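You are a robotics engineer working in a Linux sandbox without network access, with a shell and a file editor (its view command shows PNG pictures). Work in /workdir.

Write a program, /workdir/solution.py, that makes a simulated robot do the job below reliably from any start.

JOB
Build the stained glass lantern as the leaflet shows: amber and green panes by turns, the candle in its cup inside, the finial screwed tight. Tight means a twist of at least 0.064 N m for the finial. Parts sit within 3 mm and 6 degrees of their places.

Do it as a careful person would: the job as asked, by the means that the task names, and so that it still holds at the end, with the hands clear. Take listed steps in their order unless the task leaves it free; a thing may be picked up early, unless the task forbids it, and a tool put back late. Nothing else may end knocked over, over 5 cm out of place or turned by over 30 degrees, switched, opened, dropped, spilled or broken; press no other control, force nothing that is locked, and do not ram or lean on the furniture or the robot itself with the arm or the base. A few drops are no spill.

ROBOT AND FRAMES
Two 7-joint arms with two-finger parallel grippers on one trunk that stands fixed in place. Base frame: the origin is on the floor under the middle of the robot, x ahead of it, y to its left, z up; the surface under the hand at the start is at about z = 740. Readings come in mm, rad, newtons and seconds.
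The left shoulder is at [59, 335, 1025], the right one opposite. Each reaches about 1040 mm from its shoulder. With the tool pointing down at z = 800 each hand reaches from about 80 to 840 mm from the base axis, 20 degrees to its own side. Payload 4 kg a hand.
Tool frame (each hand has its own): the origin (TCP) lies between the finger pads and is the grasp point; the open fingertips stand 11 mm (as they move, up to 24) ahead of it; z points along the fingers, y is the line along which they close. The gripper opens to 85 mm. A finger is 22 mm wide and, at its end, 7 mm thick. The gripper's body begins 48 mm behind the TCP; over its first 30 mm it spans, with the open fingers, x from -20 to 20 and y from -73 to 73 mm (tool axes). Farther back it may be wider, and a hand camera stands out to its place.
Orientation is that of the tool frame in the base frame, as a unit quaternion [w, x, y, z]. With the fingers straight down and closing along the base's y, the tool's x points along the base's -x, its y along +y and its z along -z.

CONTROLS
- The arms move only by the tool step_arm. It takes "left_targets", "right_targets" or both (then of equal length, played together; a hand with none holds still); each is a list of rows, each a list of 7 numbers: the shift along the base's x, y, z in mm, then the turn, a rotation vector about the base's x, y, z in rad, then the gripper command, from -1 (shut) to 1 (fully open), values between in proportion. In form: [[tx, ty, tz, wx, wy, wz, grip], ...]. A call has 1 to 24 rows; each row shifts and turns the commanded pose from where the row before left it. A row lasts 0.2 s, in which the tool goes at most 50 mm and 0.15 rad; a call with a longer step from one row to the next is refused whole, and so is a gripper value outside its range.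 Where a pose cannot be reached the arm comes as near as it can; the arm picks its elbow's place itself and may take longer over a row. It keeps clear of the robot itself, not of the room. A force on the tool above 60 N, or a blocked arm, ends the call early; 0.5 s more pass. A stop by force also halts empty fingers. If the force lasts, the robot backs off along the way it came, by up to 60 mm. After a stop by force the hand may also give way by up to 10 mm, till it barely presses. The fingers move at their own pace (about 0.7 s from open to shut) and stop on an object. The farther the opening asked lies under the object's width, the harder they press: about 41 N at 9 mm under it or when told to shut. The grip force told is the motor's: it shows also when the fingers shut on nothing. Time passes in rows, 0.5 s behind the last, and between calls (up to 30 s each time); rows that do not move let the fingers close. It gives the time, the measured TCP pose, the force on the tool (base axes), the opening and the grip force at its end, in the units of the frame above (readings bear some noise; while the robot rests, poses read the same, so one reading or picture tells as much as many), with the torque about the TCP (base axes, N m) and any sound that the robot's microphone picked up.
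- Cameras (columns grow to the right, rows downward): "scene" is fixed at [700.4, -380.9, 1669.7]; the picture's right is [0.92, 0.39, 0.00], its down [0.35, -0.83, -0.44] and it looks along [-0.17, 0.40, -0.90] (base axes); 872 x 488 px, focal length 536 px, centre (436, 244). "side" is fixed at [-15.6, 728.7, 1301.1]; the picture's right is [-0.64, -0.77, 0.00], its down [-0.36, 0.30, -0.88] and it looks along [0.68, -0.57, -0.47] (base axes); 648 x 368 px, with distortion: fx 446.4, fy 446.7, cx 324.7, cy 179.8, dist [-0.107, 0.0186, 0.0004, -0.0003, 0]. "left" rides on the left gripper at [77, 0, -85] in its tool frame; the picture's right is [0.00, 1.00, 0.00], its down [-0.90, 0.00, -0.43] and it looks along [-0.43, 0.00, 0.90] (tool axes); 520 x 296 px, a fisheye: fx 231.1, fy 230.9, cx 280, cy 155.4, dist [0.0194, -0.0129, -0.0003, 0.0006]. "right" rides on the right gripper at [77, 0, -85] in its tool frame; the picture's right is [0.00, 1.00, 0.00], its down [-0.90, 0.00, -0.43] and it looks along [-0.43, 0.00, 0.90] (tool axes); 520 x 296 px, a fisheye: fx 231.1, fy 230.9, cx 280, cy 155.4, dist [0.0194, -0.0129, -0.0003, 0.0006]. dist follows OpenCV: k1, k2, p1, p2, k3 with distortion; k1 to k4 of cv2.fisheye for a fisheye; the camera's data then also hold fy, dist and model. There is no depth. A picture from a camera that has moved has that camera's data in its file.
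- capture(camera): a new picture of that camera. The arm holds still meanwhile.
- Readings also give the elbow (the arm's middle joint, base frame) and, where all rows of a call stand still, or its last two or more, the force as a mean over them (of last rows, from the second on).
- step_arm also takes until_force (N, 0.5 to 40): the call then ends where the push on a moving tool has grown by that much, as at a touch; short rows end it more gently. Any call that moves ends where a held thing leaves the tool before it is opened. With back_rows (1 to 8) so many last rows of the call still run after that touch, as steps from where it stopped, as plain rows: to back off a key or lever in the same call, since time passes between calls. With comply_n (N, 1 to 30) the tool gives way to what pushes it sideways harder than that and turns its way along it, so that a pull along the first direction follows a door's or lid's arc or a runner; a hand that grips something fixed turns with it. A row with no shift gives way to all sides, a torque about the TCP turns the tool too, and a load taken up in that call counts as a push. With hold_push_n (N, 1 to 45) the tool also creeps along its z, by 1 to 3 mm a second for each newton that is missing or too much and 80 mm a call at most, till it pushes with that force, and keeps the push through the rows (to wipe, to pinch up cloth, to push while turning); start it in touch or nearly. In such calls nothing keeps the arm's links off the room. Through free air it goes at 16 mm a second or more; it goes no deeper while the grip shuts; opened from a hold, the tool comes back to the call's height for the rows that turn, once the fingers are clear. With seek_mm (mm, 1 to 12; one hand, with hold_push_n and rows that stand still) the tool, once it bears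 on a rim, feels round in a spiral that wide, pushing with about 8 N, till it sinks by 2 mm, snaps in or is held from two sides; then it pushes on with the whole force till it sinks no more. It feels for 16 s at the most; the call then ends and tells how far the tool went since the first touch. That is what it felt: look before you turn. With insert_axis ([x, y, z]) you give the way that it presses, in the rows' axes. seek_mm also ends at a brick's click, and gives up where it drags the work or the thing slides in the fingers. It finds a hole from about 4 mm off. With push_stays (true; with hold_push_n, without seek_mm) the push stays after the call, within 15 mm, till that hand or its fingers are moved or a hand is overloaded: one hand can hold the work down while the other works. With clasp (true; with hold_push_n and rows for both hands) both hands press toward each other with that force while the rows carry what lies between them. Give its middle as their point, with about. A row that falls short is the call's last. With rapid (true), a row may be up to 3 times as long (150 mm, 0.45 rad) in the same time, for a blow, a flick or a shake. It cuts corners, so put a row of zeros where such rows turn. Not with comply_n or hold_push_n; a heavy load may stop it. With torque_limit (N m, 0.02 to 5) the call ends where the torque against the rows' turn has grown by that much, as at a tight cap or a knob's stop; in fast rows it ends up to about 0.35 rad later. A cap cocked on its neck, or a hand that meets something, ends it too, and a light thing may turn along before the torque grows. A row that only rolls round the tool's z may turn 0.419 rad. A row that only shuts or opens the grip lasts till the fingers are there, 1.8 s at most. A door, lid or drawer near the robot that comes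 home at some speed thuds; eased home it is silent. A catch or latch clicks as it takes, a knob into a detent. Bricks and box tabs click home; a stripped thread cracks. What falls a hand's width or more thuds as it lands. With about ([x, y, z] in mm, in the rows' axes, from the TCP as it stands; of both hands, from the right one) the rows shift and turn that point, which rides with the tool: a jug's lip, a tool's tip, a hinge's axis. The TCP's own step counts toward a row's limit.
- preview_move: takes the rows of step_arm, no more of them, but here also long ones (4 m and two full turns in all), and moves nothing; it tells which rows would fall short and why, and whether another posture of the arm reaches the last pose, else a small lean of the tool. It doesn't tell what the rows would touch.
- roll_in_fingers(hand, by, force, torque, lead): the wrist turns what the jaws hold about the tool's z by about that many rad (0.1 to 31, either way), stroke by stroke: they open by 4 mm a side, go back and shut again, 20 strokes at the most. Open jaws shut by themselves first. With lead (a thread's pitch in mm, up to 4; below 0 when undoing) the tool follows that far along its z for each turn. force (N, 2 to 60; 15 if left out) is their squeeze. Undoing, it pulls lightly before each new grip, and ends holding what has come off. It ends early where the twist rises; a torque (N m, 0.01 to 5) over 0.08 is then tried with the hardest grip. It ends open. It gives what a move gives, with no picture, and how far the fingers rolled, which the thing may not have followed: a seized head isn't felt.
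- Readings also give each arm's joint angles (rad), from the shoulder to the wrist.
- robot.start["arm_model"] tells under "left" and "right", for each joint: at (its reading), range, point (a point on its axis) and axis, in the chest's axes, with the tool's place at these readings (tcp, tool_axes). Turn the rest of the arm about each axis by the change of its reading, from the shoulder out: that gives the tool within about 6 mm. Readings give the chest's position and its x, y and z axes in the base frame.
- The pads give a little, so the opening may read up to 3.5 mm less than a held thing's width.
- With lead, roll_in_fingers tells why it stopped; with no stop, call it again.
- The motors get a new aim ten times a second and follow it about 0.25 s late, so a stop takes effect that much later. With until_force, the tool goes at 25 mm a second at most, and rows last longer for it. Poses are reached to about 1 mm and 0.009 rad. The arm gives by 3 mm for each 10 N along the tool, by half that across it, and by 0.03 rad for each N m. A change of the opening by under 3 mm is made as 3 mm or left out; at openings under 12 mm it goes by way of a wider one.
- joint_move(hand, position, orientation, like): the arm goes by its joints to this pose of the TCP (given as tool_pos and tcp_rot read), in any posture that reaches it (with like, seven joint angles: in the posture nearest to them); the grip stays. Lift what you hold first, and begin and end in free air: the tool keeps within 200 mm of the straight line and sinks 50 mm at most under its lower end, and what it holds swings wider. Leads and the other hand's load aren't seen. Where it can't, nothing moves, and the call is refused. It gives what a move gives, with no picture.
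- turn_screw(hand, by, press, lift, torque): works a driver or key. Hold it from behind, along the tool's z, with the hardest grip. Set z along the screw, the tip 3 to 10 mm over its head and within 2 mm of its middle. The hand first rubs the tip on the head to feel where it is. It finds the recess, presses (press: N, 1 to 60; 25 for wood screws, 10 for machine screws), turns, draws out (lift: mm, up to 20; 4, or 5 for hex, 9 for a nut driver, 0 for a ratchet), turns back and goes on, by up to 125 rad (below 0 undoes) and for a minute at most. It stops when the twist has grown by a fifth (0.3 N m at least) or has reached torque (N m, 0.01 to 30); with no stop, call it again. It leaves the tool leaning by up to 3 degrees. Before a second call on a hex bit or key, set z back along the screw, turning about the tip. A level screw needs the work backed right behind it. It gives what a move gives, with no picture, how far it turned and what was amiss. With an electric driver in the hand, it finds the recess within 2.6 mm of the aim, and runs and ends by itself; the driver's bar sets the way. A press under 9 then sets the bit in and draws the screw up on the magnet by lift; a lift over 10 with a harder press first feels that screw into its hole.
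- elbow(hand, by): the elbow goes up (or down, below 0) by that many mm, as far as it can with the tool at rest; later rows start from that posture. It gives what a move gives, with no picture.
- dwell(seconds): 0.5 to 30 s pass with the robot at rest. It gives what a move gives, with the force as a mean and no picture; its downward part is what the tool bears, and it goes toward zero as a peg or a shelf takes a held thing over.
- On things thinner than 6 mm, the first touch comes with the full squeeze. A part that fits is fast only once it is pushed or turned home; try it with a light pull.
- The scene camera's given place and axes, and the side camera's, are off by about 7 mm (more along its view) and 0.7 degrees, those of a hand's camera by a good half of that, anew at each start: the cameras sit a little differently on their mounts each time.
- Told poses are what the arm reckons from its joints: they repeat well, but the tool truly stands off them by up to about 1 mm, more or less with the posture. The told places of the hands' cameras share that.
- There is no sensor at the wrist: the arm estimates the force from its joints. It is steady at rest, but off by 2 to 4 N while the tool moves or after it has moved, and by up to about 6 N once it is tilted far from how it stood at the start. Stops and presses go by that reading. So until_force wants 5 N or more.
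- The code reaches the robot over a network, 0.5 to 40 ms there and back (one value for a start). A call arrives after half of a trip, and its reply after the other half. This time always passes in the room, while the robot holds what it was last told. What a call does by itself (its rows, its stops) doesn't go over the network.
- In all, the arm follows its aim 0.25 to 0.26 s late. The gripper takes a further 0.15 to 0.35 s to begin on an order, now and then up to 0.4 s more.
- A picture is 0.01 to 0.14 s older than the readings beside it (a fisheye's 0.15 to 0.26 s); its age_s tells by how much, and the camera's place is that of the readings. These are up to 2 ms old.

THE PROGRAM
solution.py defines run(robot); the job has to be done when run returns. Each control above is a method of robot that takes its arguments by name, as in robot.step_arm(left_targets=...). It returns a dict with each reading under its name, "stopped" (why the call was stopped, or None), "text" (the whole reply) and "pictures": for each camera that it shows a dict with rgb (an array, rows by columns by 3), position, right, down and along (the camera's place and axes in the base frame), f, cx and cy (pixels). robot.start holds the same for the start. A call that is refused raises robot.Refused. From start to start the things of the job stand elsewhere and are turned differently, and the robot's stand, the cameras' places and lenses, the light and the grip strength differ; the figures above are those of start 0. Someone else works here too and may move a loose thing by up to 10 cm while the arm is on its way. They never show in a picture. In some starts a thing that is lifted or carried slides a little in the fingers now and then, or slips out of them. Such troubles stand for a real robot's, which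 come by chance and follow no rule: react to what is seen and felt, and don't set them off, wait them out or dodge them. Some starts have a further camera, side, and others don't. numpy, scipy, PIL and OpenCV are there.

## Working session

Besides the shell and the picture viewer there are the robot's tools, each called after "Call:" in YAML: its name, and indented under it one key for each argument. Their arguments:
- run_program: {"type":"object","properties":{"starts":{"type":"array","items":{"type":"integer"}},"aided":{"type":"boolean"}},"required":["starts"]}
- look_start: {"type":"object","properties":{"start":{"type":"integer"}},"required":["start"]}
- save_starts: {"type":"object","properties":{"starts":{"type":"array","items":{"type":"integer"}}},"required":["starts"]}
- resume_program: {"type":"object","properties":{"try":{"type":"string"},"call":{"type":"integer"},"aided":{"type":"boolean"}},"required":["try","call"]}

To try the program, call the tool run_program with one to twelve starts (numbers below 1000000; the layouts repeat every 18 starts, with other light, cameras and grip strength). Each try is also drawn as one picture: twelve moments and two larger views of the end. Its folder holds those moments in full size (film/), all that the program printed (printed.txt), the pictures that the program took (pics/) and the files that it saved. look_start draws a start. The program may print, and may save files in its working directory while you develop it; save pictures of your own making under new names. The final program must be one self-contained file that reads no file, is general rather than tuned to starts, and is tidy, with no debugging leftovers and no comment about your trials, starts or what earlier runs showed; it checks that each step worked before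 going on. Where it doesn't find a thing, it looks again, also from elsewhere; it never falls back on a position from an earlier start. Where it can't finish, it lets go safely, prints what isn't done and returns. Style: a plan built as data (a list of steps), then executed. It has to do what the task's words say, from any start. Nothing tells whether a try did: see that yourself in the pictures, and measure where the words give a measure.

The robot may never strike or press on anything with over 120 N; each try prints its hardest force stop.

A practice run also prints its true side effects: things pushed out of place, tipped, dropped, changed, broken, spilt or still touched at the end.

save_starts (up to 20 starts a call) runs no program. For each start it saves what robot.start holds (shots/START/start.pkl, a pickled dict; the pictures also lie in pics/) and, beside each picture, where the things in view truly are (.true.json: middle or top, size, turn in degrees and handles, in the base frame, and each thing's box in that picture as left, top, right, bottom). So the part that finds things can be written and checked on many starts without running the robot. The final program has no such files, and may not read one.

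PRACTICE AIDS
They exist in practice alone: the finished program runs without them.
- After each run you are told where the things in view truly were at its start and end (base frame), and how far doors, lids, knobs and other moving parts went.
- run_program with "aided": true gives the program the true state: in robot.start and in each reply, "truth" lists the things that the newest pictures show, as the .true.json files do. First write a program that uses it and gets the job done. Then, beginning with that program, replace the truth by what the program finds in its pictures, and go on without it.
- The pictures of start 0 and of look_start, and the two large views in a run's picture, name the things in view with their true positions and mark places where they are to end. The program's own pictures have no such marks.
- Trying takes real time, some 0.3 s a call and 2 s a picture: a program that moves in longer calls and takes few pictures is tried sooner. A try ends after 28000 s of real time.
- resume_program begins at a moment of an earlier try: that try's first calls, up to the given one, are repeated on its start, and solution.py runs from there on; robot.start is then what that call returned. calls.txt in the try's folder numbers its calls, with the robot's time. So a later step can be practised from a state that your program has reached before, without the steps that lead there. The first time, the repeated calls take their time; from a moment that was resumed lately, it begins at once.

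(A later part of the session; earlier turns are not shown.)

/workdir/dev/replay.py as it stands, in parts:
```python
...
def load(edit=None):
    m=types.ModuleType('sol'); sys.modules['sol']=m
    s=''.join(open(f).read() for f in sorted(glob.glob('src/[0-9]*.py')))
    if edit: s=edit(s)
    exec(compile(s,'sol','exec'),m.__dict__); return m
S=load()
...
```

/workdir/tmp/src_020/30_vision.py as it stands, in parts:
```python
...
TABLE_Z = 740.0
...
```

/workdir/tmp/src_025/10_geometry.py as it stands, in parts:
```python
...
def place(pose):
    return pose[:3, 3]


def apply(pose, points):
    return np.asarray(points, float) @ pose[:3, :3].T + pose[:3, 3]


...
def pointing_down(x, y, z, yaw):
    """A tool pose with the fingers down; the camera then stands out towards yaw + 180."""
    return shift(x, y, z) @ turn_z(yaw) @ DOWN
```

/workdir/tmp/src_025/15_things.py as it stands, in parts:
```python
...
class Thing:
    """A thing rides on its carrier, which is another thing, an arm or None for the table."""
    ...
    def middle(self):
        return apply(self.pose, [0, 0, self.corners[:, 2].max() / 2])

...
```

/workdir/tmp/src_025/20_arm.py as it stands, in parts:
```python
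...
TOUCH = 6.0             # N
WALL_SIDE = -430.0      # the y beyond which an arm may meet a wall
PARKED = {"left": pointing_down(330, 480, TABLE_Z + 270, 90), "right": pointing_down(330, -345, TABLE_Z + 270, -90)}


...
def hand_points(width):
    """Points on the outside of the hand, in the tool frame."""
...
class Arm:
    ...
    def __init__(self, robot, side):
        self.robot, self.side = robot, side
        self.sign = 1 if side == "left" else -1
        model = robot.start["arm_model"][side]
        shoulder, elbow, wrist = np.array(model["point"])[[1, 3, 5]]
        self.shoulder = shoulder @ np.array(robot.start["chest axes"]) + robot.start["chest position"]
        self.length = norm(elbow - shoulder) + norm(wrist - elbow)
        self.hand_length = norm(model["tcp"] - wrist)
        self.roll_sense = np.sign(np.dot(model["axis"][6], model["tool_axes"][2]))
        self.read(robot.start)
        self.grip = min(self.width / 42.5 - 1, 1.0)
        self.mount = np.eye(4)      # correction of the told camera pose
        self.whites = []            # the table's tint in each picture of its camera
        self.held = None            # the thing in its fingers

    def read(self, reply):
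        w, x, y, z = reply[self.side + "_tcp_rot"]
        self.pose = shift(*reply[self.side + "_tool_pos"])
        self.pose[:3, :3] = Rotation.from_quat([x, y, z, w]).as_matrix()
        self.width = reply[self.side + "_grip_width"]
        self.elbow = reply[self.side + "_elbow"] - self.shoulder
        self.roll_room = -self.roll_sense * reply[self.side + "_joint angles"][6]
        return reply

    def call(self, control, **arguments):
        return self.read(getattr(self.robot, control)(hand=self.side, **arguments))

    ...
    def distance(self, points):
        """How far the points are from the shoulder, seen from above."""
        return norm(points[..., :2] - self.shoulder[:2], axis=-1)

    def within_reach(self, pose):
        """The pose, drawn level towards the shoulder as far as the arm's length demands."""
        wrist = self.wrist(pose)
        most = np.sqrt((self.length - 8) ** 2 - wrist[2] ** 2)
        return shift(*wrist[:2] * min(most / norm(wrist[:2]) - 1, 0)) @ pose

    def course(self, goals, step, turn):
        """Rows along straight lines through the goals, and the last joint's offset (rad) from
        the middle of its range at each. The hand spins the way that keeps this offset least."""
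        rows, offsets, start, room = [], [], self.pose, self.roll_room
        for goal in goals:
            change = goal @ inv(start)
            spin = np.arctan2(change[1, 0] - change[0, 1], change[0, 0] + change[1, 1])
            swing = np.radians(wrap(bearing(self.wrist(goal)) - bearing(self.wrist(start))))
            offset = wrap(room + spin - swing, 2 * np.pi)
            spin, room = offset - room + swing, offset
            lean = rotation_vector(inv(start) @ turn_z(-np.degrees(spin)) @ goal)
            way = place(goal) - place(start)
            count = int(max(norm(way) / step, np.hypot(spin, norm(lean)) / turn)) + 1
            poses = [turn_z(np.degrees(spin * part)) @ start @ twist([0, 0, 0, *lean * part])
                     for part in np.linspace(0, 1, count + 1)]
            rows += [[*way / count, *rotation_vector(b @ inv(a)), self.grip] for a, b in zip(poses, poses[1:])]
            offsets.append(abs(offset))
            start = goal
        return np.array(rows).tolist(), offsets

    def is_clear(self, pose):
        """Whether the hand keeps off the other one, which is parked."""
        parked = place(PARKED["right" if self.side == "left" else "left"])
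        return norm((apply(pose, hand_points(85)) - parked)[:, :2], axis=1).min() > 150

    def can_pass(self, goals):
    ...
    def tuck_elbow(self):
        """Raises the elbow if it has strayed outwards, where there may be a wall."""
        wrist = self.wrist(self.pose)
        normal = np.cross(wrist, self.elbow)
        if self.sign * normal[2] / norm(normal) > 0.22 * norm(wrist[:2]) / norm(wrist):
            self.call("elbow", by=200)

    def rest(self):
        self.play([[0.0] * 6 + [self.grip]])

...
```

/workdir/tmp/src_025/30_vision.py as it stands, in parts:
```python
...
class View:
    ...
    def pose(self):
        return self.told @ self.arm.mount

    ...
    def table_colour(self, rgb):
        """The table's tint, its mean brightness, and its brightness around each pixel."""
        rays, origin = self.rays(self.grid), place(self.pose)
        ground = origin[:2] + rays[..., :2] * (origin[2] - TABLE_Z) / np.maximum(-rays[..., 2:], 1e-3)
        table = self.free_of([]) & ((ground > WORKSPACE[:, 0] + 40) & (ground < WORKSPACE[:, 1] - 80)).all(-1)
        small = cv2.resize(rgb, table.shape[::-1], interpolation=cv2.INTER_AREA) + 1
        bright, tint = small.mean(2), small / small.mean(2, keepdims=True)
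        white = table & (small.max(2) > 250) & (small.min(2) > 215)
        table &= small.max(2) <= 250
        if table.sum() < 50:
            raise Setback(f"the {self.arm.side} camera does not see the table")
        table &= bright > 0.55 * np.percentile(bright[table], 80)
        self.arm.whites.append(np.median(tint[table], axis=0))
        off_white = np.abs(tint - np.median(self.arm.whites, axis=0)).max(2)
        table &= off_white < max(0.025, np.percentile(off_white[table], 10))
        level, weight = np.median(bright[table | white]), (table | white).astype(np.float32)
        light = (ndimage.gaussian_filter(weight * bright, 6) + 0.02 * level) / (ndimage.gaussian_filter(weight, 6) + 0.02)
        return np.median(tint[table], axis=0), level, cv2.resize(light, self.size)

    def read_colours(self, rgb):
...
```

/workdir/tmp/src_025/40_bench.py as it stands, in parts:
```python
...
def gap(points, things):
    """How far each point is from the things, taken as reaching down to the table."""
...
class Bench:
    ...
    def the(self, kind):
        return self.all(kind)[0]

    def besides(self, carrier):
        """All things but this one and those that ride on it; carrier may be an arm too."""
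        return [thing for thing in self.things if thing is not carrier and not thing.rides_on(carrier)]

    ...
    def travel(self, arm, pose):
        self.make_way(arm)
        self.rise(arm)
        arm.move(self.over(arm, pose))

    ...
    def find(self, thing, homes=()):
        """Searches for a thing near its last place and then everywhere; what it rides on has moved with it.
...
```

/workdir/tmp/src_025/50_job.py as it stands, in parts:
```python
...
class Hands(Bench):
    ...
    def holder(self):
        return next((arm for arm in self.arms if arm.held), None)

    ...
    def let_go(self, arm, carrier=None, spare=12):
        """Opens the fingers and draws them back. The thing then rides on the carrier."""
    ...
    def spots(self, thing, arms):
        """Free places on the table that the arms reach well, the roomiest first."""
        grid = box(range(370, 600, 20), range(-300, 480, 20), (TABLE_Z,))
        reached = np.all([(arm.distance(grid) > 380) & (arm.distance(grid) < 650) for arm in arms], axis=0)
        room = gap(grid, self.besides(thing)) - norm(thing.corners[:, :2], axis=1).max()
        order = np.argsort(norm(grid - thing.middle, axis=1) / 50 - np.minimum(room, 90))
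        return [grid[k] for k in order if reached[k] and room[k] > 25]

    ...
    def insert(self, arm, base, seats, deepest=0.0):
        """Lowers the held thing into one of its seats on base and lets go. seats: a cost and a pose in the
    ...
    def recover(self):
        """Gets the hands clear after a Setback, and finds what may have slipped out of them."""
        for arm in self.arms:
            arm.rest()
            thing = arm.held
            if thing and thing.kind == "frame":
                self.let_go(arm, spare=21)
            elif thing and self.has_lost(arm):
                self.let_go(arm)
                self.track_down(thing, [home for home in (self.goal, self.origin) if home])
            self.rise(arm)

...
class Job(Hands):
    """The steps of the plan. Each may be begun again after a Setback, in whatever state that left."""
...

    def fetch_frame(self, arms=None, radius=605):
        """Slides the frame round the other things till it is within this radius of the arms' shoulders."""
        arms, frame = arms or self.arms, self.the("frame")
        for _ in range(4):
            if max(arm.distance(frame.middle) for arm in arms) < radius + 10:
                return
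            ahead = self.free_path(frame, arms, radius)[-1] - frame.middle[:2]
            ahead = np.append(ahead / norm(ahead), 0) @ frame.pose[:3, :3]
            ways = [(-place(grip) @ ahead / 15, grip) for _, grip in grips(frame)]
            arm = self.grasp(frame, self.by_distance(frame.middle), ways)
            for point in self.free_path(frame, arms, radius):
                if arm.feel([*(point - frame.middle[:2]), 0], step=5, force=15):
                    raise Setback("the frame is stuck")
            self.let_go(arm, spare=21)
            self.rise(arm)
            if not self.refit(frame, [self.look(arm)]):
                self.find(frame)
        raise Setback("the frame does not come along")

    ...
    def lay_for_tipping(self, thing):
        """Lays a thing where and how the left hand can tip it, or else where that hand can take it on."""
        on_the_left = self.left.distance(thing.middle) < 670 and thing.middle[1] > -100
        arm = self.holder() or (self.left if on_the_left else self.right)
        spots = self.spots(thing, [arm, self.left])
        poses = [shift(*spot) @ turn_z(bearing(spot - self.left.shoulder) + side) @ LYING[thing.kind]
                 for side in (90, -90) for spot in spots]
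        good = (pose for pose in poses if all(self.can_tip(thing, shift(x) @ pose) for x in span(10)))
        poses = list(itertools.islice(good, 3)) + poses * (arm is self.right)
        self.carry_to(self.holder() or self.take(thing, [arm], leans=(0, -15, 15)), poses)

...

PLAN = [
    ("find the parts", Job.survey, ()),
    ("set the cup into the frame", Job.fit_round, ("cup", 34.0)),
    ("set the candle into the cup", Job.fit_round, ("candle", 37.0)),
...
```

```bash
cd /workdir && python - <<'EOF'
import re
def sub(f,a,b):
    s=open(f).read(); assert s.count(a)==1,(f,a,s.count(a)); open(f,'w').write(s.replace(a,b))
A='src/20_arm.py'
sub(A,'''WALL_SIDE = -430.0      # the y beyond which an arm may meet a wall
''','''WALL_SIDE = -430.0      # the y beyond which an arm may meet a wall
USUAL_POSTURE = [0.0, 0.5, 0.0, 1.4, 0.0, 1.3, 0.0]     # rad
''')
sub(A,'''        self.sign = 1 if side == "left" else -1
''','''        self.sign = 1 if side == "left" else -1
        self.other_hand = place(PARKED["right" if side == "left" else "left"])      # while this one works
''')
sub(A,'''        self.roll_room = -self.roll_sense * reply[self.side + "_joint angles"][6]
''','''        self.joints = reply[self.side + "_joint angles"]
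''')
sub(A,'''rows, offsets, start, room = [], [], self.pose, self.roll_room''','''rows, offsets, start, room = [], [], self.pose, -self.roll_sense * self.joints[6]''')
sub(A,'''    def within_reach(self, pose):''','''    def leeway(self, points):
        """How far the points lie inside the area in which the hand works well."""
        return np.minimum(650 - self.distance(points), norm((points - self.other_hand)[..., :2], axis=-1) - 260)

    def within_reach(self, pose):''')
sub(A,'''        """Whether the hand keeps off the other one, which is parked."""
        parked = place(PARKED["right" if self.side == "left" else "left"])
        return norm((apply(pose, hand_points(85)) - parked)[:, :2], axis=1).min() > 150
''','''        return norm((apply(pose, hand_points(85)) - self.other_hand)[:, :2], axis=1).min() > 150
''')
sub(A,'''    def rest(self):''','''    def is_twisted(self):
        """Whether the shoulder or the wrist stands turned over, so that a joint would soon meet its end."""
        return max(abs(self.joints[0]), abs(self.joints[4])) > 1.6

    def untwist(self):
        x, y, z, w = Rotation.from_matrix(self.pose[:3, :3]).as_quat().tolist()
        self.call("joint_move", position=place(self.pose).tolist(), orientation=[w, x, y, z], like=USUAL_POSTURE)

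    def rest(self):''')
V='src/30_vision.py'
sub(V,'''        light = (ndimage.gaussian_filter(weight * bright, 6) + 0.02 * level) / (ndimage.gaussian_filter(weight, 6) + 0.02)
        return np.median(tint[table], axis=0), level, cv2.resize(light, self.size)
''','''        total, weight = ndimage.gaussian_filter([weight * bright, weight], (0, 6, 6))
        return np.median(tint[table], axis=0), level, cv2.resize((total + 0.02 * level) / (weight + 0.02), self.size)
''')
J='src/50_job.py'
sub(J,'''[(arm.distance(grid) > 380) & (arm.distance(grid) < 650) for arm in arms]''','''[(arm.distance(grid) > 380) & (arm.leeway(grid) > 0) for arm in arms]''')
sub(J,'''        on_the_left = self.left.distance(thing.middle) < 670 and thing.middle[1] > -100
        arm = self.holder() or (self.left if on_the_left else self.right)
''','''        arm = self.holder() or (self.left if self.left.leeway(thing.middle) > -20 else self.right)
''')
sub(J,'''                self.let_go(arm, spare=21)
            elif thing and''','''                self.let_go(arm, spare=21)
                self.find(thing)
            elif thing and''')
sub(J,'''    def fetch_frame(self, arms=None, radius=605):''','''    def ready_arms(self):
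        for arm in self.arms:
            if arm.is_twisted():
                self.travel(arm, pointing_down(480, 150 * arm.sign, TABLE_Z + 320, -90 * arm.sign))
                arm.tuck_elbow()
                arm.untwist()

    def fetch_frame(self, arms=None, radius=605):''')
sub(J,'''PLAN = [
''','''PLAN = [
    ("bring the arms into their usual posture", Job.ready_arms, ()),
''')
EOF
./build.sh dev/hook.py
cat > tmp/spots.py <<'EOF'
import sys; sys.path.insert(0,'dev')
from replay import *
class R:
    def __init__(s,n): s.start=pickle.load(open(f'shots/{n}/start.pkl','rb'))
seen={}
for p in sorted(glob.glob('runs/0[12][0-9]_start*/log.pkl'))[::-1]:
    n=int(p.split('start')[1].split('/')[0])
    if p[5:8] not in('017','020','024','029'): continue
    L=pickle.load(open(p,'rb'))
    j=S.Job(R(0)); out=[]
    for tag,kind in(('fit_pane','amber'),('fit_roof','finial')):
        E=[e for e in L if tag in e['tag']]
        if not E: continue
        e=E[0] if kind=='amber' else L[-1]
        j.things=[S.Thing(k,q) for k,q in e['belief']]
        t=j.the(kind); sp=j.spots(t,j.arms)
        rooms=S.gap(np.array(sp),j.besides(t)) if sp else [0]
        out.append('%s n=%d best=%s gap=%d'%(kind,len(sp),sp[0][:2] if sp else None,max(rooms)))
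    print(n%18,n,j.the('frame').middle[:2].round(),*out)
EOF
python tmp/spots.py | sort -n
```

```text
1602 solution.py
0 36 [572.  11.] amber n=66 best=[450. 180.] gap=149 finial n=87 best=[410.  80.] gap=153
2 1028 [567. -16.] amber n=61 best=[390.  80.] gap=136 finial n=76 best=[390. -40.] gap=135
2 38 [565. -15.] amber n=59 best=[390.  80.] gap=137 finial n=75 best=[390. -60.] gap=136
3 1029 [571.   7.] amber n=76 best=[390. 140.] gap=144
3 39 [564.  -8.] amber n=72 best=[390. 140.] gap=143 finial n=82 best=[390.  20.] gap=143
4 40 [529.  48.] amber n=35 best=[410. 180.] gap=100 finial n=48 best=[370. -20.] gap=100
4 94 [530.  53.] amber n=34 best=[410. 180.] gap=102 finial n=46 best=[370. -20.] gap=101
4 94 [530.  54.] amber n=34 best=[410. 180.] gap=102 finial n=47 best=[370. -20.] gap=101
5 1049 [411.   2.] amber n=41 best=[590. -40.] gap=110 finial n=64 best=[590. -40.] gap=110
5 41 [410.   3.] amber n=41 best=[590. -40.] gap=110 finial n=63 best=[590. -40.] gap=110
6 1068 [557.  13.] amber n=66 best=[430. 180.] gap=141 finial n=78 best=[390.  80.] gap=141
6 42 [563.  -8.] amber n=72 best=[430. 180.] gap=156 finial n=81 best=[390. -40.] gap=155
6 78 [553.  19.] amber n=65 best=[430. 180.] gap=132
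6 78 [554.  19.] amber n=65 best=[430. 180.] gap=132 finial n=78 best=[390.  80.] gap=133
7 43 [545.  24.] amber n=48 best=[430. 180.] gap=134 finial n=61 best=[370.  20.] gap=133
7 79 [537.  34.] amber n=42 best=[410. 180.] gap=110 finial n=55 best=[370. 100.] gap=110
7 79 [540.  28.] amber n=44 best=[410. 180.] gap=117 finial n=57 best=[390. 120.] gap=118
7 97 [544.  34.] amber n=46 best=[410. 180.] gap=117 finial n=58 best=[390. 120.] gap=116
8 44 [565.  -7.] amber n=67 best=[470. 160.] gap=170 finial n=78 best=[470. 140.] gap=171
9 45 [564.  -3.] amber n=70 best=[450. 180.] gap=160 finial n=82 best=[410.  80.] gap=159
9 81 [572.  -5.] amber n=75 best=[450. 180.] gap=165 finial n=87 best=[430. 100.] gap=165
9 99 [568.  -6.] amber n=73 best=[450. 180.] gap=161 finial n=85 best=[410.  80.] gap=163
10 1072 [564.   3.] amber n=73 best=[410. 180.] gap=140 finial n=83 best=[390.  40.] gap=140
10 46 [565.   1.] amber n=74 best=[410. 180.] gap=140 finial n=85 best=[390.  20.] gap=140
11 47 [553. -25.] amber n=65 best=[470. 160.] gap=167
12 48 [560.  -2.] amber n=67 best=[430. 180.] gap=144 finial n=83 best=[450. 140.] gap=144
15 15 [559.  -5.] amber n=69 best=[450. 180.] gap=154 finial n=80 best=[390.  60.] gap=154
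16 1042 [553.  13.] amber n=56 best=[370. 100.] gap=122 finial n=72 best=[370.  20.] gap=122Traceback (most recent call last):
  File "/workdir/tmp/spots.py", line 19, in <module>
    print(n%18,n,j.the('frame').middle[:2].round(),*out)
                 ~~~~~^^^^^^^^^
  File "sol", line 864, in the
IndexError: list index out of range
```

Call:
run_program:
  starts: [1029,1049,1065,1009,1003,1040,1007,1001,1052,12,1059,1050]
  aided: true

```text
start 1029: the program ran to its end; ended at 740 s after 467 calls; force stops 0; side effects: none; picture: runs/030_start1029/film.png
truly, at the start (base frame, mm): lantern frame middle [669.0, 61.0, 797.0], turned 148.0 degrees; candle cup middle [424.0, 29.0, 752.0], turned -128.0 degrees; lantern candle middle [511.0, -150.0, 761.0], turned 168.0 degrees; amber pane middle [512.0, 246.0, 798.0], turned -63.0 degrees; amber pane middle [555.0, 269.0, 798.0], turned -63.0 degrees; amber pane middle [597.0, 291.0, 798.0], turned -63.0 degrees; green pane middle [644.0, -232.0, 798.0], turned -113.0 degrees; green pane middle [688.0, -251.0, 798.0], turned -113.0 degrees; green pane middle [732.0, -270.0, 798.0], turned -113.0 degrees; lantern roof middle [625.0, 485.0, 778.0], turned -19.0 degrees; finial middle [596.0, -449.0, 752.0], turned 150.0 degrees; pane rack middle [553.0, 268.0, 754.0], turned -63.0 degrees; pane rack middle [687.0, -251.0, 754.0], turned -113.0 degrees
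truly, at the end (base frame, mm): lantern frame middle [571.0, 7.0, 797.0], turned 137.0 degrees; candle cup middle [572.0, 6.0, 786.0], turned -17.0 degrees; lantern candle middle [572.0, 6.0, 799.0], turned -71.0 degrees; amber pane middle [609.0, 48.0, 804.0], turned -43.0 degrees; amber pane middle [517.0, 19.0, 804.0], turned 77.0 degrees; amber pane middle [587.0, -46.0, 804.0], turned -163.0 degrees; green pane middle [553.0, 61.0, 804.0], turned 17.0 degrees; green pane middle [533.0, -34.0, 804.0], turned -43.0 degrees; green pane middle [625.0, -5.0, 804.0], turned 77.0 degrees; lantern roof middle [571.0, 7.0, 885.0], turned -161.0 degrees; finial middle [571.0, 7.0, 934.0], turned -169.0 degrees; pane rack middle [553.0, 268.0, 754.0], turned -63.0 degrees; pane rack middle [687.0, -251.0, 754.0], turned -113.0 degrees
[22] fit_pane amber 0 | something slipped out of the left hand
The lantern is built.

start 1049: the program ran to its end; ended at 475 s after 478 calls; force stops 0; side effects: none; picture: runs/030_start1049/film.png
truly, at the start (base frame, mm): lantern frame middle [411.0, 4.0, 797.0], turned -166.0 degrees; candle cup middle [464.0, 163.0, 752.0], turned 86.0 degrees; lantern candle middle [572.0, -86.0, 761.0], turned -128.0 degrees; amber pane middle [567.0, 163.0, 798.0], turned -129.0 degrees; amber pane middle [604.0, 133.0, 798.0], turned -129.0 degrees; amber pane middle [641.0, 103.0, 798.0], turned -129.0 degrees; green pane middle [579.0, -225.0, 798.0], turned -105.0 degrees; green pane middle [625.0, -237.0, 798.0], turned -105.0 degrees; green pane middle [672.0, -250.0, 798.0], turned -105.0 degrees; lantern roof middle [537.0, 416.0, 778.0], turned -158.0 degrees; finial middle [567.0, -397.0, 752.0], turned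 -1.0 degrees; pane rack middle [624.0, -237.0, 754.0], turned -105.0 degrees; pane rack middle [603.0, 134.0, 754.0], turned -129.0 degrees
truly, at the end (base frame, mm): lantern frame middle [411.0, 4.0, 797.0], turned -166.0 degrees; candle cup middle [412.0, 4.0, 786.0], turned -167.0 degrees; lantern candle middle [412.0, 4.0, 799.0], turned 127.0 degrees; amber pane middle [452.0, 42.0, 804.0], turned -46.0 degrees; amber pane middle [357.0, 20.0, 804.0], turned 74.0 degrees; amber pane middle [425.0, -50.0, 804.0], turned -166.0 degrees; green pane middle [398.0, 59.0, 804.0], turned 14.0 degrees; green pane middle [371.0, -34.0, 804.0], turned -46.0 degrees; green pane middle [465.0, -11.0, 804.0], turned 74.0 degrees; lantern roof middle [412.0, 3.0, 885.0], turned 74.0 degrees; finial middle [588.0, -35.0, 752.0], turned 137.0 degrees; pane rack middle [624.0, -237.0, 754.0], turned -105.0 degrees
[54] screw_finial | no hand can get at the finial
[54] screw_finial | no hand can get at the finial
[54] screw_finial | no hand can get at the finial
[54] screw_finial | no hand can get at the finial
[54] screw_finial | no hand can get at the finial
[54] screw_finial | no hand can get at the finial
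[54] screw_finial | no hand can get at the finial
[54] screw_finial | no hand can get at the finial
[54] screw_finial | no hand can get at the finial
Not done: screw the finial tight; take the hands away

start 1065: the program ran to its end; ended at 720 s after 449 calls; force stops 0; side effects: none; picture: runs/030_start1065/film.png
truly, at the start (base frame, mm): lantern frame middle [669.0, 61.0, 797.0], turned 148.0 degrees; candle cup middle [424.0, 29.0, 752.0], turned -128.0 degrees; lantern candle middle [511.0, -150.0, 761.0], turned 168.0 degrees; amber pane middle [512.0, 246.0, 798.0], turned -63.0 degrees; amber pane middle [555.0, 269.0, 798.0], turned -63.0 degrees; amber pane middle [597.0, 291.0, 798.0], turned -63.0 degrees; green pane middle [644.0, -232.0, 798.0], turned -113.0 degrees; green pane middle [688.0, -251.0, 798.0], turned -113.0 degrees; green pane middle [732.0, -270.0, 798.0], turned -113.0 degrees; lantern roof middle [625.0, 485.0, 778.0], turned -19.0 degrees; finial middle [596.0, -449.0, 752.0], turned 150.0 degrees; pane rack middle [553.0, 268.0, 754.0], turned -63.0 degrees; pane rack middle [687.0, -251.0, 754.0], turned -113.0 degrees
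truly, at the end (base frame, mm): lantern frame middle [570.0, -4.0, 797.0], turned 133.0 degrees; candle cup middle [570.0, -5.0, 786.0], turned -20.0 degrees; lantern candle middle [569.0, -5.0, 799.0], turned -78.0 degrees; amber pane middle [611.0, 34.0, 804.0], turned -47.0 degrees; amber pane middle [517.0, 12.0, 804.0], turned 73.0 degrees; amber pane middle [584.0, -58.0, 804.0], turned -167.0 degrees; green pane middle [557.0, 51.0, 804.0], turned 13.0 degrees; green pane middle [529.0, -42.0, 804.0], turned -47.0 degrees; green pane middle [625.0, -20.0, 804.0], turned 73.0 degrees; lantern roof middle [570.0, -4.0, 885.0], turned -166.0 degrees; finial middle [570.0, -4.0, 934.0], turned 135.0 degrees; pane rack middle [553.0, 268.0, 754.0], turned -63.0 degrees; pane rack middle [687.0, -251.0, 754.0], turned -113.0 degrees
The lantern is built.

start 1009: the program ran to its end; ended at 692 s after 435 calls; force stops 0; side effects: none; picture: runs/030_start1009/film.png
truly, at the start (base frame, mm): lantern frame middle [596.0, 1.0, 797.0], turned -167.0 degrees; candle cup middle [533.0, 147.0, 752.0], turned -143.0 degrees; lantern candle middle [443.0, 5.0, 761.0], turned 25.0 degrees; amber pane middle [502.0, 310.0, 798.0], turned -93.0 degrees; amber pane middle [550.0, 308.0, 798.0], turned -93.0 degrees; amber pane middle [598.0, 305.0, 798.0], turned -93.0 degrees; green pane middle [540.0, -159.0, 798.0], turned -95.0 degrees; green pane middle [588.0, -163.0, 798.0], turned -95.0 degrees; green pane middle [635.0, -167.0, 798.0], turned -95.0 degrees; lantern roof middle [693.0, 503.0, 778.0], turned 164.0 degrees; finial middle [449.0, -264.0, 752.0], turned 112.0 degrees; pane rack middle [548.0, 308.0, 754.0], turned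 -93.0 degrees; pane rack middle [586.0, -163.0, 754.0], turned -95.0 degrees; lantern leaflet middle [828.0, 173.0, 873.0], turned -86.0 degrees
truly, at the end (base frame, mm): lantern frame middle [562.0, -4.0, 797.0], turned -171.0 degrees; candle cup middle [562.0, -5.0, 786.0], turned -42.0 degrees; lantern candle middle [561.0, -5.0, 799.0], turned 138.0 degrees; amber pane middle [605.0, 31.0, 804.0], turned 129.0 degrees; amber pane middle [509.0, 16.0, 804.0], turned -111.0 degrees; amber pane middle [570.0, -59.0, 804.0], turned 9.0 degrees; green pane middle [553.0, 51.0, 804.0], turned 9.0 degrees; green pane middle [518.0, -39.0, 804.0], turned -51.0 degrees; green pane middle [614.0, -24.0, 804.0], turned 69.0 degrees; lantern roof middle [561.0, -4.0, 885.0], turned 10.0 degrees; finial middle [561.0, -4.0, 934.0], turned 137.0 degrees; pane rack middle [548.0, 308.0, 754.0], turned -93.0 degrees; pane rack middle [586.0, -163.0, 754.0], turned -95.0 degrees
The lantern is built.

start 1003: the program ran to its end; ended at 1282 s after 819 calls; force stops 0; side effects: none; picture: runs/030_start1003/film.png
truly, at the start (base frame, mm): lantern frame middle [619.0, 18.0, 797.0], turned -36.0 degrees; candle cup middle [478.0, 190.0, 752.0], turned 25.0 degrees; lantern candle middle [424.0, 31.0, 761.0], turned 81.0 degrees; amber pane middle [619.0, 212.0, 798.0], turned -100.0 degrees; amber pane middle [667.0, 204.0, 798.0], turned -100.0 degrees; amber pane middle [714.0, 196.0, 798.0], turned -100.0 degrees; green pane middle [421.0, -170.0, 798.0], turned -89.0 degrees; green pane middle [469.0, -170.0, 798.0], turned -89.0 degrees; green pane middle [517.0, -169.0, 798.0], turned -89.0 degrees; lantern roof middle [475.0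, 405.0, 778.0], turned 156.0 degrees; finial middle [628.0, -222.0, 752.0], turned 148.0 degrees; pane rack middle [468.0, -170.0, 754.0], turned -89.0 degrees; pane rack middle [665.0, 204.0, 754.0], turned -100.0 degrees
truly, at the end (base frame, mm): lantern frame middle [561.0, -13.0, 797.0], turned -44.0 degrees; candle cup middle [562.0, -13.0, 786.0], turned 144.0 degrees; lantern candle middle [562.0, -13.0, 799.0], turned -170.0 degrees; amber pane middle [600.0, 28.0, 804.0], turned 136.0 degrees; amber pane middle [507.0, 1.0, 804.0], turned -104.0 degrees; amber pane middle [577.0, -67.0, 804.0], turned 16.0 degrees; green pane middle [546.0, 41.0, 804.0], turned 16.0 degrees; green pane middle [468.0, -56.0, 768.0], turned 87.0 degrees; green pane middle [523.0, -54.0, 804.0], turned 136.0 degrees; lantern roof middle [475.0, 405.0, 778.0], turned 156.0 degrees; finial middle [628.0, -222.0, 752.0], turned 148.0 degrees; pane rack middle [467.0, -169.0, 754.0], turned -89.0 degrees
[38] fit_pane green 3 | something slipped out of the right hand
[51] fit_pane green 3 | the green pane was not seen where it was expected
[61] fit_pane green 3 | the green pane was not seen where it was expected
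[66] fit_pane green 3 | the green pane was not seen where it was expected
[75] fit_pane green 3 | the green pane does not go into its seat
[83] fit_pane green 5 | the green pane was not seen where it was expected
[96] fit_pane green 5 | the green pane is not found
[109] fit_pane green 5 | the green pane is not found
[122] fit_pane green 5 | the green pane is not found
[135] fit_pane green 5 | the green pane is not found
[148] fit_pane green 5 | the green pane is not found
[154] fit_pane green 5 | the green pane was not seen where it was expected
[156] fit_pane green 5 | the right hand did not get to its goal (out of reach)
[158] fit_pane green 5 | the right hand did not get to its goal (out of reach)
Not done: slide green pane 3 into the frame; put the roof on; screw the finial tight; take the hands away

start 1040: the program ran to its end; ended at 719 s after 444 calls; force stops 0; side effects: none; picture: runs/030_start1040/film.png
truly, at the start (base frame, mm): lantern frame middle [623.0, 101.0, 797.0], turned -48.0 degrees; candle cup middle [381.0, 183.0, 752.0], turned 2.0 degrees; lantern candle middle [384.0, 40.0, 761.0], turned -80.0 degrees; amber pane middle [586.0, 309.0, 798.0], turned -93.0 degrees; amber pane middle [634.0, 306.0, 798.0], turned -93.0 degrees; amber pane middle [682.0, 303.0, 798.0], turned -93.0 degrees; green pane middle [459.0, -108.0, 798.0], turned -123.0 degrees; green pane middle [499.0, -134.0, 798.0], turned -123.0 degrees; green pane middle [540.0, -160.0, 798.0], turned -123.0 degrees; lantern roof middle [472.0, 570.0, 778.0], turned -153.0 degrees; finial middle [618.0, -276.0, 752.0], turned 153.0 degrees; pane rack middle [498.0, -133.0, 754.0], turned -123.0 degrees; lantern leaflet middle [855.0, 11.0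, 873.0], turned -88.0 degrees
truly, at the end (base frame, mm): lantern frame middle [559.0, 15.0, 797.0], turned -60.0 degrees; candle cup middle [559.0, 15.0, 786.0], turned 108.0 degrees; lantern candle middle [559.0, 16.0, 799.0], turned 19.0 degrees; amber pane middle [607.0, 44.0, 804.0], turned 120.0 degrees; amber pane middle [511.0, 43.0, 804.0], turned -120.0 degrees; amber pane middle [560.0, -41.0, 804.0], turned 0.0 degrees; green pane middle [559.0, 71.0, 804.0], turned 0.0 degrees; green pane middle [510.0, -13.0, 804.0], turned 120.0 degrees; green pane middle [608.0, -13.0, 804.0], turned -120.0 degrees; lantern roof middle [559.0, 15.0, 885.0], turned 61.0 degrees; finial middle [559.0, 15.0, 934.0], turned 131.0 degrees; pane rack middle [498.0, -133.0, 754.0], turned -123.0 degrees; pane rack middle [632.0, 306.0, 754.0], turned -93.0 degrees
The lantern is built.

start 1007: the program ran to its end; ended at 820 s after 544 calls; force stops 0; side effects: none; picture: runs/030_start1007/film.png
truly, at the start (base frame, mm): lantern frame middle [644.0, 65.0, 797.0], turned -162.0 degrees; candle cup middle [434.0, 60.0, 752.0], turned 60.0 degrees; lantern candle middle [493.0, -232.0, 761.0], turned -27.0 degrees; amber pane middle [541.0, 266.0, 798.0], turned -110.0 degrees; amber pane middle [586.0, 250.0, 798.0], turned -110.0 degrees; amber pane middle [631.0, 233.0, 798.0], turned -110.0 degrees; green pane middle [557.0, -138.0, 798.0], turned -74.0 degrees; green pane middle [603.0, -124.0, 798.0], turned -74.0 degrees; green pane middle [649.0, -111.0, 798.0], turned -74.0 degrees; lantern roof middle [538.0, 446.0, 778.0], turned -61.0 degrees; finial middle [563.0, -240.0, 752.0], turned -49.0 degrees; pane rack middle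 [601.0, -125.0, 754.0], turned -74.0 degrees; pane rack middle [584.0, 250.0, 754.0], turned -110.0 degrees
truly, at the end (base frame, mm): lantern frame middle [552.0, 21.0, 797.0], turned -174.0 degrees; candle cup middle [551.0, 20.0, 786.0], turned 165.0 degrees; lantern candle middle [551.0, 21.0, 799.0], turned 175.0 degrees; amber pane middle [599.0, 53.0, 804.0], turned 126.0 degrees; amber pane middle [501.0, 44.0, 804.0], turned -114.0 degrees; amber pane middle [558.0, -35.0, 804.0], turned -174.0 degrees; green pane middle [546.0, 76.0, 804.0], turned -174.0 degrees; green pane middle [506.0, -12.0, 804.0], turned -54.0 degrees; green pane middle [602.0, -3.0, 804.0], turned 66.0 degrees; lantern roof middle [552.0, 20.0, 885.0], turned 128.0 degrees; finial middle [552.0, 20.0, 934.0], turned -13.0 degrees; pane rack middle [584.0, 250.0, 754.0], turned -110.0 degrees; pane rack middle [601.0, -125.0, 754.0], turned -74.0 degrees
[60] screw_finial | something slipped out of the right hand
The lantern is built.

start 1001: the program ran to its end; ended at 773 s after 481 calls; force stops 0; side effects: none; picture: runs/030_start1001/film.png
truly, at the start (base frame, mm): lantern frame middle [696.0, -11.0, 797.0], turned 87.0 degrees; candle cup middle [461.0, -39.0, 752.0], turned -143.0 degrees; lantern candle middle [531.0, -126.0, 761.0], turned -92.0 degrees; amber pane middle [680.0, 307.0, 798.0], turned -125.0 degrees; amber pane middle [719.0, 279.0, 798.0], turned -125.0 degrees; amber pane middle [759.0, 252.0, 798.0], turned -125.0 degrees; green pane middle [636.0, -187.0, 798.0], turned -84.0 degrees; green pane middle [683.0, -182.0, 798.0], turned -84.0 degrees; green pane middle [731.0, -177.0, 798.0], turned -84.0 degrees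; lantern roof middle [746.0, 490.0, 778.0], turned 60.0 degrees; finial middle [635.0, -278.0, 752.0], turned -79.0 degrees; pane rack middle [682.0, -182.0, 754.0], turned -84.0 degrees
truly, at the end (base frame, mm): lantern frame middle [564.0, 10.0, 797.0], turned 105.0 degrees; candle cup middle [563.0, 10.0, 786.0], turned 105.0 degrees; lantern candle middle [563.0, 11.0, 799.0], turned -169.0 degrees; amber pane middle [578.0, 64.0, 804.0], turned -15.0 degrees; amber pane middle [511.0, -4.0, 804.0], turned 105.0 degrees; amber pane middle [604.0, -29.0, 804.0], turned -135.0 degrees; green pane middle [524.0, 50.0, 804.0], turned -135.0 degrees; green pane middle [549.0, -44.0, 804.0], turned -15.0 degrees; green pane middle [618.0, 24.0, 804.0], turned -75.0 degrees; lantern roof middle [564.0, 10.0, 885.0], turned -135.0 degrees; finial middle [564.0, 10.0, 934.0], turned -158.0 degrees
[18] fit_round candle 37.0 | the candle was not seen where it was expected
The lantern is built.

start 1052: the program ran to its end; ended at 796 s after 516 calls; force stops 0; side effects: none; picture: runs/030_start1052/film.png
truly, at the start (base frame, mm): lantern frame middle [681.0, 66.0, 797.0], turned 48.0 degrees; candle cup middle [508.0, 175.0, 752.0], turned 123.0 degrees; lantern candle middle [418.0, 62.0, 761.0], turned -80.0 degrees; amber pane middle [658.0, 287.0, 798.0], turned -85.0 degrees; amber pane middle [705.0, 290.0, 798.0], turned -85.0 degrees; amber pane middle [753.0, 294.0, 798.0], turned -85.0 degrees; green pane middle [522.0, -156.0, 798.0], turned -79.0 degrees; green pane middle [569.0, -146.0, 798.0], turned -79.0 degrees; green pane middle [616.0, -137.0, 798.0], turned -79.0 degrees; lantern roof middle [480.0, 515.0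, 778.0], turned -176.0 degrees; finial middle [538.0, -284.0, 752.0], turned -61.0 degrees; pane rack middle [567.0, -147.0, 754.0], turned -79.0 degrees
truly, at the end (base frame, mm): lantern frame middle [564.0, 10.0, 797.0], turned 62.0 degrees; candle cup middle [564.0, 9.0, 786.0], turned -74.0 degrees; lantern candle middle [563.0, 10.0, 799.0], turned 90.0 degrees; amber pane middle [612.0, 39.0, 804.0], turned 122.0 degrees; amber pane middle [515.0, 37.0, 804.0], turned -118.0 degrees; amber pane middle [566.0, -46.0, 804.0], turned 2.0 degrees; green pane middle [562.0, 66.0, 804.0], turned -178.0 degrees; green pane middle [516.0, -19.0, 804.0], turned -58.0 degrees; green pane middle [613.0, -17.0, 804.0], turned 62.0 degrees; lantern roof middle [564.0, 10.0, 885.0], turned 2.0 degrees; finial middle [564.0, 10.0, 934.0], turned 156.0 degrees; pane rack middle [567.0, -147.0, 754.0], turned -78.0 degrees
The lantern is built.

start 12: the program ran to its end; ended at 707 s after 446 calls; force stops 0; side effects: none; picture: runs/030_start12/film.png
truly, at the start (base frame, mm): lantern frame middle [614.0, 42.0, 797.0], turned -89.0 degrees; candle cup middle [585.0, 211.0, 752.0], turned -161.0 degrees; lantern candle middle [437.0, -53.0, 761.0], turned 178.0 degrees; amber pane middle [521.0, 319.0, 798.0], turned -87.0 degrees; amber pane middle [569.0, 322.0, 798.0], turned -87.0 degrees; amber pane middle [617.0, 324.0, 798.0], turned -87.0 degrees; green pane middle [457.0, -192.0, 798.0], turned -98.0 degrees; green pane middle [504.0, -199.0, 798.0], turned -98.0 degrees; green pane middle [552.0, -206.0, 798.0], turned -98.0 degrees; lantern roof middle [725.0, 532.0, 778.0], turned -83.0 degrees; finial middle [636.0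, -305.0, 752.0], turned 97.0 degrees; pane rack middle [503.0, -198.0, 754.0], turned -98.0 degrees; pane rack middle [567.0, 321.0, 754.0], turned -87.0 degrees
truly, at the end (base frame, mm): lantern frame middle [561.0, -7.0, 797.0], turned -92.0 degrees; candle cup middle [561.0, -7.0, 786.0], turned -17.0 degrees; lantern candle middle [561.0, -8.0, 799.0], turned 42.0 degrees; amber pane middle [590.0, 41.0, 804.0], turned 148.0 degrees; amber pane middle [505.0, -5.0, 804.0], turned -92.0 degrees; amber pane middle [586.0, -57.0, 804.0], turned 28.0 degrees; green pane middle [534.0, 42.0, 804.0], turned 28.0 degrees; green pane middle [531.0, -54.0, 804.0], turned -32.0 degrees; green pane middle [617.0, -8.0, 804.0], turned -92.0 degrees; lantern roof middle [561.0, -7.0, 885.0], turned 88.0 degrees; finial middle [561.0, -7.0, 934.0], turned 152.0 degrees; pane rack middle [503.0, -198.0, 754.0], turned -98.0 degrees; pane rack middle [567.0, 321.0, 754.0], turned -87.0 degrees
The lantern is built.

start 1059: the program ran to its end; ended at 787 s after 512 calls; force stops 0; side effects: none; picture: runs/030_start1059/film.png
truly, at the start (base frame, mm): lantern frame middle [725.0, 27.0, 797.0], turned 121.0 degrees; candle cup middle [506.0, 107.0, 752.0], turned 111.0 degrees; lantern candle middle [495.0, -67.0, 761.0], turned -121.0 degrees; amber pane middle [619.0, 233.0, 798.0], turned -94.0 degrees; amber pane middle [667.0, 230.0, 798.0], turned -94.0 degrees; amber pane middle [715.0, 227.0, 798.0], turned -94.0 degrees; green pane middle [498.0, -234.0, 798.0], turned -85.0 degrees; green pane middle [546.0, -230.0, 798.0], turned -85.0 degrees; green pane middle [594.0, -225.0, 798.0], turned -85.0 degrees; lantern roof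 middle [729.0, 369.0, 778.0], turned -177.0 degrees; finial middle [728.0, -248.0, 752.0], turned -22.0 degrees; pane rack middle [544.0, -230.0, 754.0], turned -85.0 degrees; pane rack middle [666.0, 230.0, 754.0], turned -94.0 degrees
truly, at the end (base frame, mm): lantern frame middle [561.0, 10.0, 797.0], turned 105.0 degrees; candle cup middle [560.0, 9.0, 786.0], turned -98.0 degrees; lantern candle middle [560.0, 9.0, 799.0], turned 31.0 degrees; amber pane middle [576.0, 64.0, 804.0], turned 165.0 degrees; amber pane middle [507.0, -6.0, 804.0], turned -75.0 degrees; amber pane middle [601.0, -30.0, 804.0], turned -135.0 degrees; green pane middle [521.0, 49.0, 804.0], turned -135.0 degrees; green pane middle [547.0, -44.0, 804.0], turned -15.0 degrees; green pane middle [615.0, 23.0, 804.0], turned -75.0 degrees; lantern roof middle [561.0, 9.0, 885.0], turned -15.0 degrees; finial middle [561.0, 9.0, 934.0], turned -173.0 degrees; pane rack middle [544.0, -230.0, 754.0], turned -85.0 degrees
The lantern is built.

start 1050: the program ran to its end; ended at 257 s after 206 calls; force stops 0; side effects: none; picture: runs/030_start1050/film.png
truly, at the start (base frame, mm): lantern frame middle [628.0, 48.0, 797.0], turned -71.0 degrees; candle cup middle [445.0, 167.0, 752.0], turned 46.0 degrees; lantern candle middle [431.0, 0.0, 761.0], turned -62.0 degrees; amber pane middle [579.0, 219.0, 798.0], turned -76.0 degrees; amber pane middle [626.0, 231.0, 798.0], turned -76.0 degrees; amber pane middle [672.0, 243.0, 798.0], turned -76.0 degrees; green pane middle [605.0, -201.0, 798.0], turned -96.0 degrees; green pane middle [653.0, -206.0, 798.0], turned -96.0 degrees; green pane middle [701.0, -211.0, 798.0], turned -96.0 degrees;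 lantern roof middle [625.0, 384.0, 778.0], turned -88.0 degrees; finial middle [383.0, -220.0, 752.0], turned 38.0 degrees; pane rack middle [624.0, 231.0, 754.0], turned -76.0 degrees; pane rack middle [651.0, -206.0, 754.0], turned -96.0 degrees
truly, at the end (base frame, mm): lantern frame middle [554.0, 21.0, 797.0], turned -54.0 degrees; candle cup middle [554.0, 21.0, 786.0], turned -146.0 degrees; lantern candle middle [554.0, 20.0, 799.0], turned 112.0 degrees; amber pane middle [599.0, 54.0, 804.0], turned -54.0 degrees; amber pane middle [462.0, -94.0, 742.0], turned -111.0 degrees; amber pane middle [673.0, 243.0, 798.0], turned -76.0 degrees; green pane middle [605.0, -201.0, 798.0], turned -96.0 degrees; green pane middle [653.0, -206.0, 798.0], turned -96.0 degrees; green pane middle [701.0, -211.0, 798.0], turned -96.0 degrees; lantern roof middle [625.0, 384.0, 778.0], turned -88.0 degrees; finial middle [383.0, -220.0, 752.0], turned 38.0 degrees; pane rack middle [651.0, -206.0, 754.0], turned -96.0 degrees
[30] fit_pane amber 2 | something slipped out of the left hand
[34] fit_pane amber 2 | no hand can get at the amber pane
[34] fit_pane amber 2 | no hand can get at the amber pane
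[34] fit_pane amber 2 | no hand can get at the amber pane
[34] fit_pane amber 2 | no hand can get at the amber pane
[34] fit_pane amber 2 | no hand can get at the amber pane
[34] fit_pane amber 2 | no hand can get at the amber pane
[34] fit_pane amber 2 | no hand can get at the amber pane
[34] fit_pane amber 2 | no hand can get at the amber pane
Not done: slide amber pane 2 into the frame; slide amber pane 3 into the frame; slide green pane 1 into the frame; slide green pane 2 into the frame; slide green pane 3 into the frame; put the roof on; screw the finial tight; take the hands away
```

```bash
cd /workdir && awk '/== screw_finial/{c++} c==1' runs/030_start1049/notes.txt | cut -c1-300 | head -40; echo ------; sed -n '/^\[30\]/,$p' runs/030_start1050/notes.txt | cut -c1-300 | head -42
```

```text
== screw_finial t 408.9
   elbow left 416.0 [54.2, 390.9, 1440.8]
[51] t=423 call=326 right grasp<take<lay_for_tipping<stand_up w=46.0 [567.2, -397.8, 971.7]
   fit finial on_table OK [0.9] moved [0.0, 0.2, 0.0] err [-1.9, -0.3, 0.1] tilt 89/90.0
[52] t=426 call=330 right grasp<take<lay_for_tipping<stand_up w=46.0 [568.4, -397.0, 812.0]
   fit finial on_table OK [0.98] moved [-0.7, -0.4, -0.0] err [-2.6, -0.5, 0.1] tilt 89/90.0
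[53] t=433 call=336 right grasp<take<lay_for_tipping<stand_up w=24.8 [566.5, -397.3, 768.1]
   fit finial on_table OK [0.79] moved [0.4, -0.7, -0.0] err [-2.2, -1.6, 0.1] tilt 89/90.0
[54] t=439 call=342 right look_at_load<set_down<carry_to<lay_for_tipping w=24.8 [589.8, -38.1, 974.5]
   fit finial in_hand OK [0.86, 0.85, 0.22, 0.15] moved [-0.5, 0.9, 1.2] err [-0.7, -1.3, 0.7] tilt 89/90.1
   lower short 1.1
   >> preview_move 456.2 can_pass<choose_grip<grasp<take ['left hand would fall short: row 1, 2, 3 (row 1: joint 1 at its end (1 is at the shoulder); short by 109.0 mm and 0.122 rad; another posture of the arm reaches the last pose)']
   >> preview_move 456.2 can_pass<choose_grip<grasp<take ['left hand would fall short: row 3, 4, 5 (row 3: joint 1 at its end (1 is at the shoulder); short by 109.0 mm and 0.471 rad; another posture of the arm reaches the last pose)']
   >> preview_move 456.2 can_pass<choose_grip<grasp<take ['left hand would fall short: row 1, 2, 3 (row 1: joint 1 at its end (1 is at the shoulder); short by 151.0 mm and 0.175 rad; another posture of the arm reaches the last pose)']
   >> preview_move 456.2 can_pass<choose_grip<grasp<take ['left hand would fall short: row 1, 2, 3 (row 1: joint 1 at its end (1 is at the shoulder); short by 71.0 mm and 0.087 rad; another posture of the arm reaches the last pose)']
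   >> preview_move 456.2 can_pass<choose_grip<grasp<take ['left hand would fall short: row 3, 4, 5 (row 3: joint 1 at its end (1 is at the shoulder); short by 98.0 mm and 0.419 rad; another posture of the arm reaches the last pose)']
   >> preview_move 456.2 can_pass<choose_grip<grasp<take ['left hand would fall short: row 3, 4, 5 (row 3: joint 1 at its end (1 is at the shoulder); short by 121.0 mm and 0.524 rad; another posture of the arm reaches the last pose)']
SETBACK no hand can get at the finial
== recover t 456.2
------
[30] t=200 call=170 left grasp<take<pick<fit_pane w=56.0 [627.1, 232.2, 849.4]
   fit amber in_slot OK [0.79, 0.81, 0.79] moved [0.0, 0.2, -0.0] err [-0.3, -0.0, -0.0] tilt 2/1.2
SETBACK something slipped out of the left hand
== recover t 206.9
   >> step_arm 207.7 rest<recover ['heard: thud']
[31] t=211 call=179 left views_of<find<track_down<recover w=67.8 [511.9, 58.3, 1009.6]
   fit frame on_table OK [0.79] moved [0.1, -0.7, -0.0] err [-0.1, -0.2, 0.5] tilt 0/0.0
   fit amber in_seat FAIL [0.1, 0.18, 0.18] moved [0.0, 0.0, 0.0] err [-96.3, -10.6, 0.0] tilt 0/0.0
   fit amber in_slot FAIL [0.16, 0.13, 0.17] moved [0.0, 0.0, 0.0] err [-47.3, -11.0, -0.0] tilt 2/1.2
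[32] t=215 call=182 left look_from<views_of<find<track_down w=67.8 [478.3, 78.0, 999.9]
   fit frame on_table OK [0.81] moved [-0.0, 0.1, -0.0] err [-0.1, -0.1, 0.5] tilt 0/0.0
   fit amber in_seat FAIL [0.09, 0.12, 0.13] moved [0.0, 0.0, 0.0] err [-96.4, -10.5, 0.0] tilt 0/0.0
   fit amber in_slot FAIL [0.17, 0.15, 0.16] moved [0.0, 0.0, 0.0] err [-47.3, -11.0, -0.0] tilt 2/1.2
[33] t=221 call=185 left look_from<views_of<find<track_down w=67.8 [478.2, 77.7, 999.6]
   fit frame on_table OK [0.83] moved [0.2, 0.0, -0.0] err [0.1, -0.0, 0.5] tilt 0/0.0
   fit amber in_seat FAIL [0.13, 0.13, 0.15] moved [0.0, 0.0, 0.0] err [-96.2, -10.6, 0.0] tilt 0/0.0
   fit amber in_slot FAIL [0.17, 0.15, 0.16] moved [0.0, 0.0, 0.0] err [-47.3, -11.0, -0.0] tilt 2/1.2
[34] t=226 call=188 left look_from<views_of<find<track_down w=67.8 [478.1, 79.2, 999.6]
   fit frame on_table OK [0.81] moved [-0.1, 0.0, -0.0] err [-0.0, -0.0, 0.5] tilt 0/0.0
   fit amber in_seat FAIL [0.18, 0.19, 0.18] moved [0.0, 0.0, 0.0] err [-96.3, -10.6, 0.0] tilt 0/0.0
   fit amber in_slot FAIL [0.15, 0.14, 0.14] moved [0.0, 0.0, 0.0] err [-47.3, -11.0, -0.0] tilt 2/1.2
   fit amber on_table OK [0.85, 0.84, 0.39, 0.34, 0.33, 0.38, 0.18, 0.2, 0.23, 0.45, 0.18, 0.23, 0.27, 0.15, 0.25] moved [-97.2, -134.5, 2.0] err [-0.2, -0.5, -0.0] tilt 90/90.0
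   fit amber anyhow OK [0.89, 0.89, 0.9, 0.88] moved [-0.1, -0.2, -1.7] err [-0.3, -0.8, -1.6] tilt 90/89.8
== fit_pane amber 2 t 230.6
SETBACK no hand can get at the amber pane
== recover t 230.6
== fit_pane amber 2 t 233.4
SETBACK no hand can get at the amber pane
== recover t 233.4
== put_down t 236.3
== fit_pane amber 2 t 236.3
SETBACK no hand can get at the amber pane
== recover t 236.3
== fit_pane amber 2 t 239.3
SETBACK no hand can get at the amber pane
== recover t 239.3
== fit_pane amber 2 t 242.2
SETBACK no hand can get at the amber pane
== recover t 242.2
== put_down t 245.0
== fit_pane amber 2 t 245.0
SETBACK no hand can get at the amber pane
```

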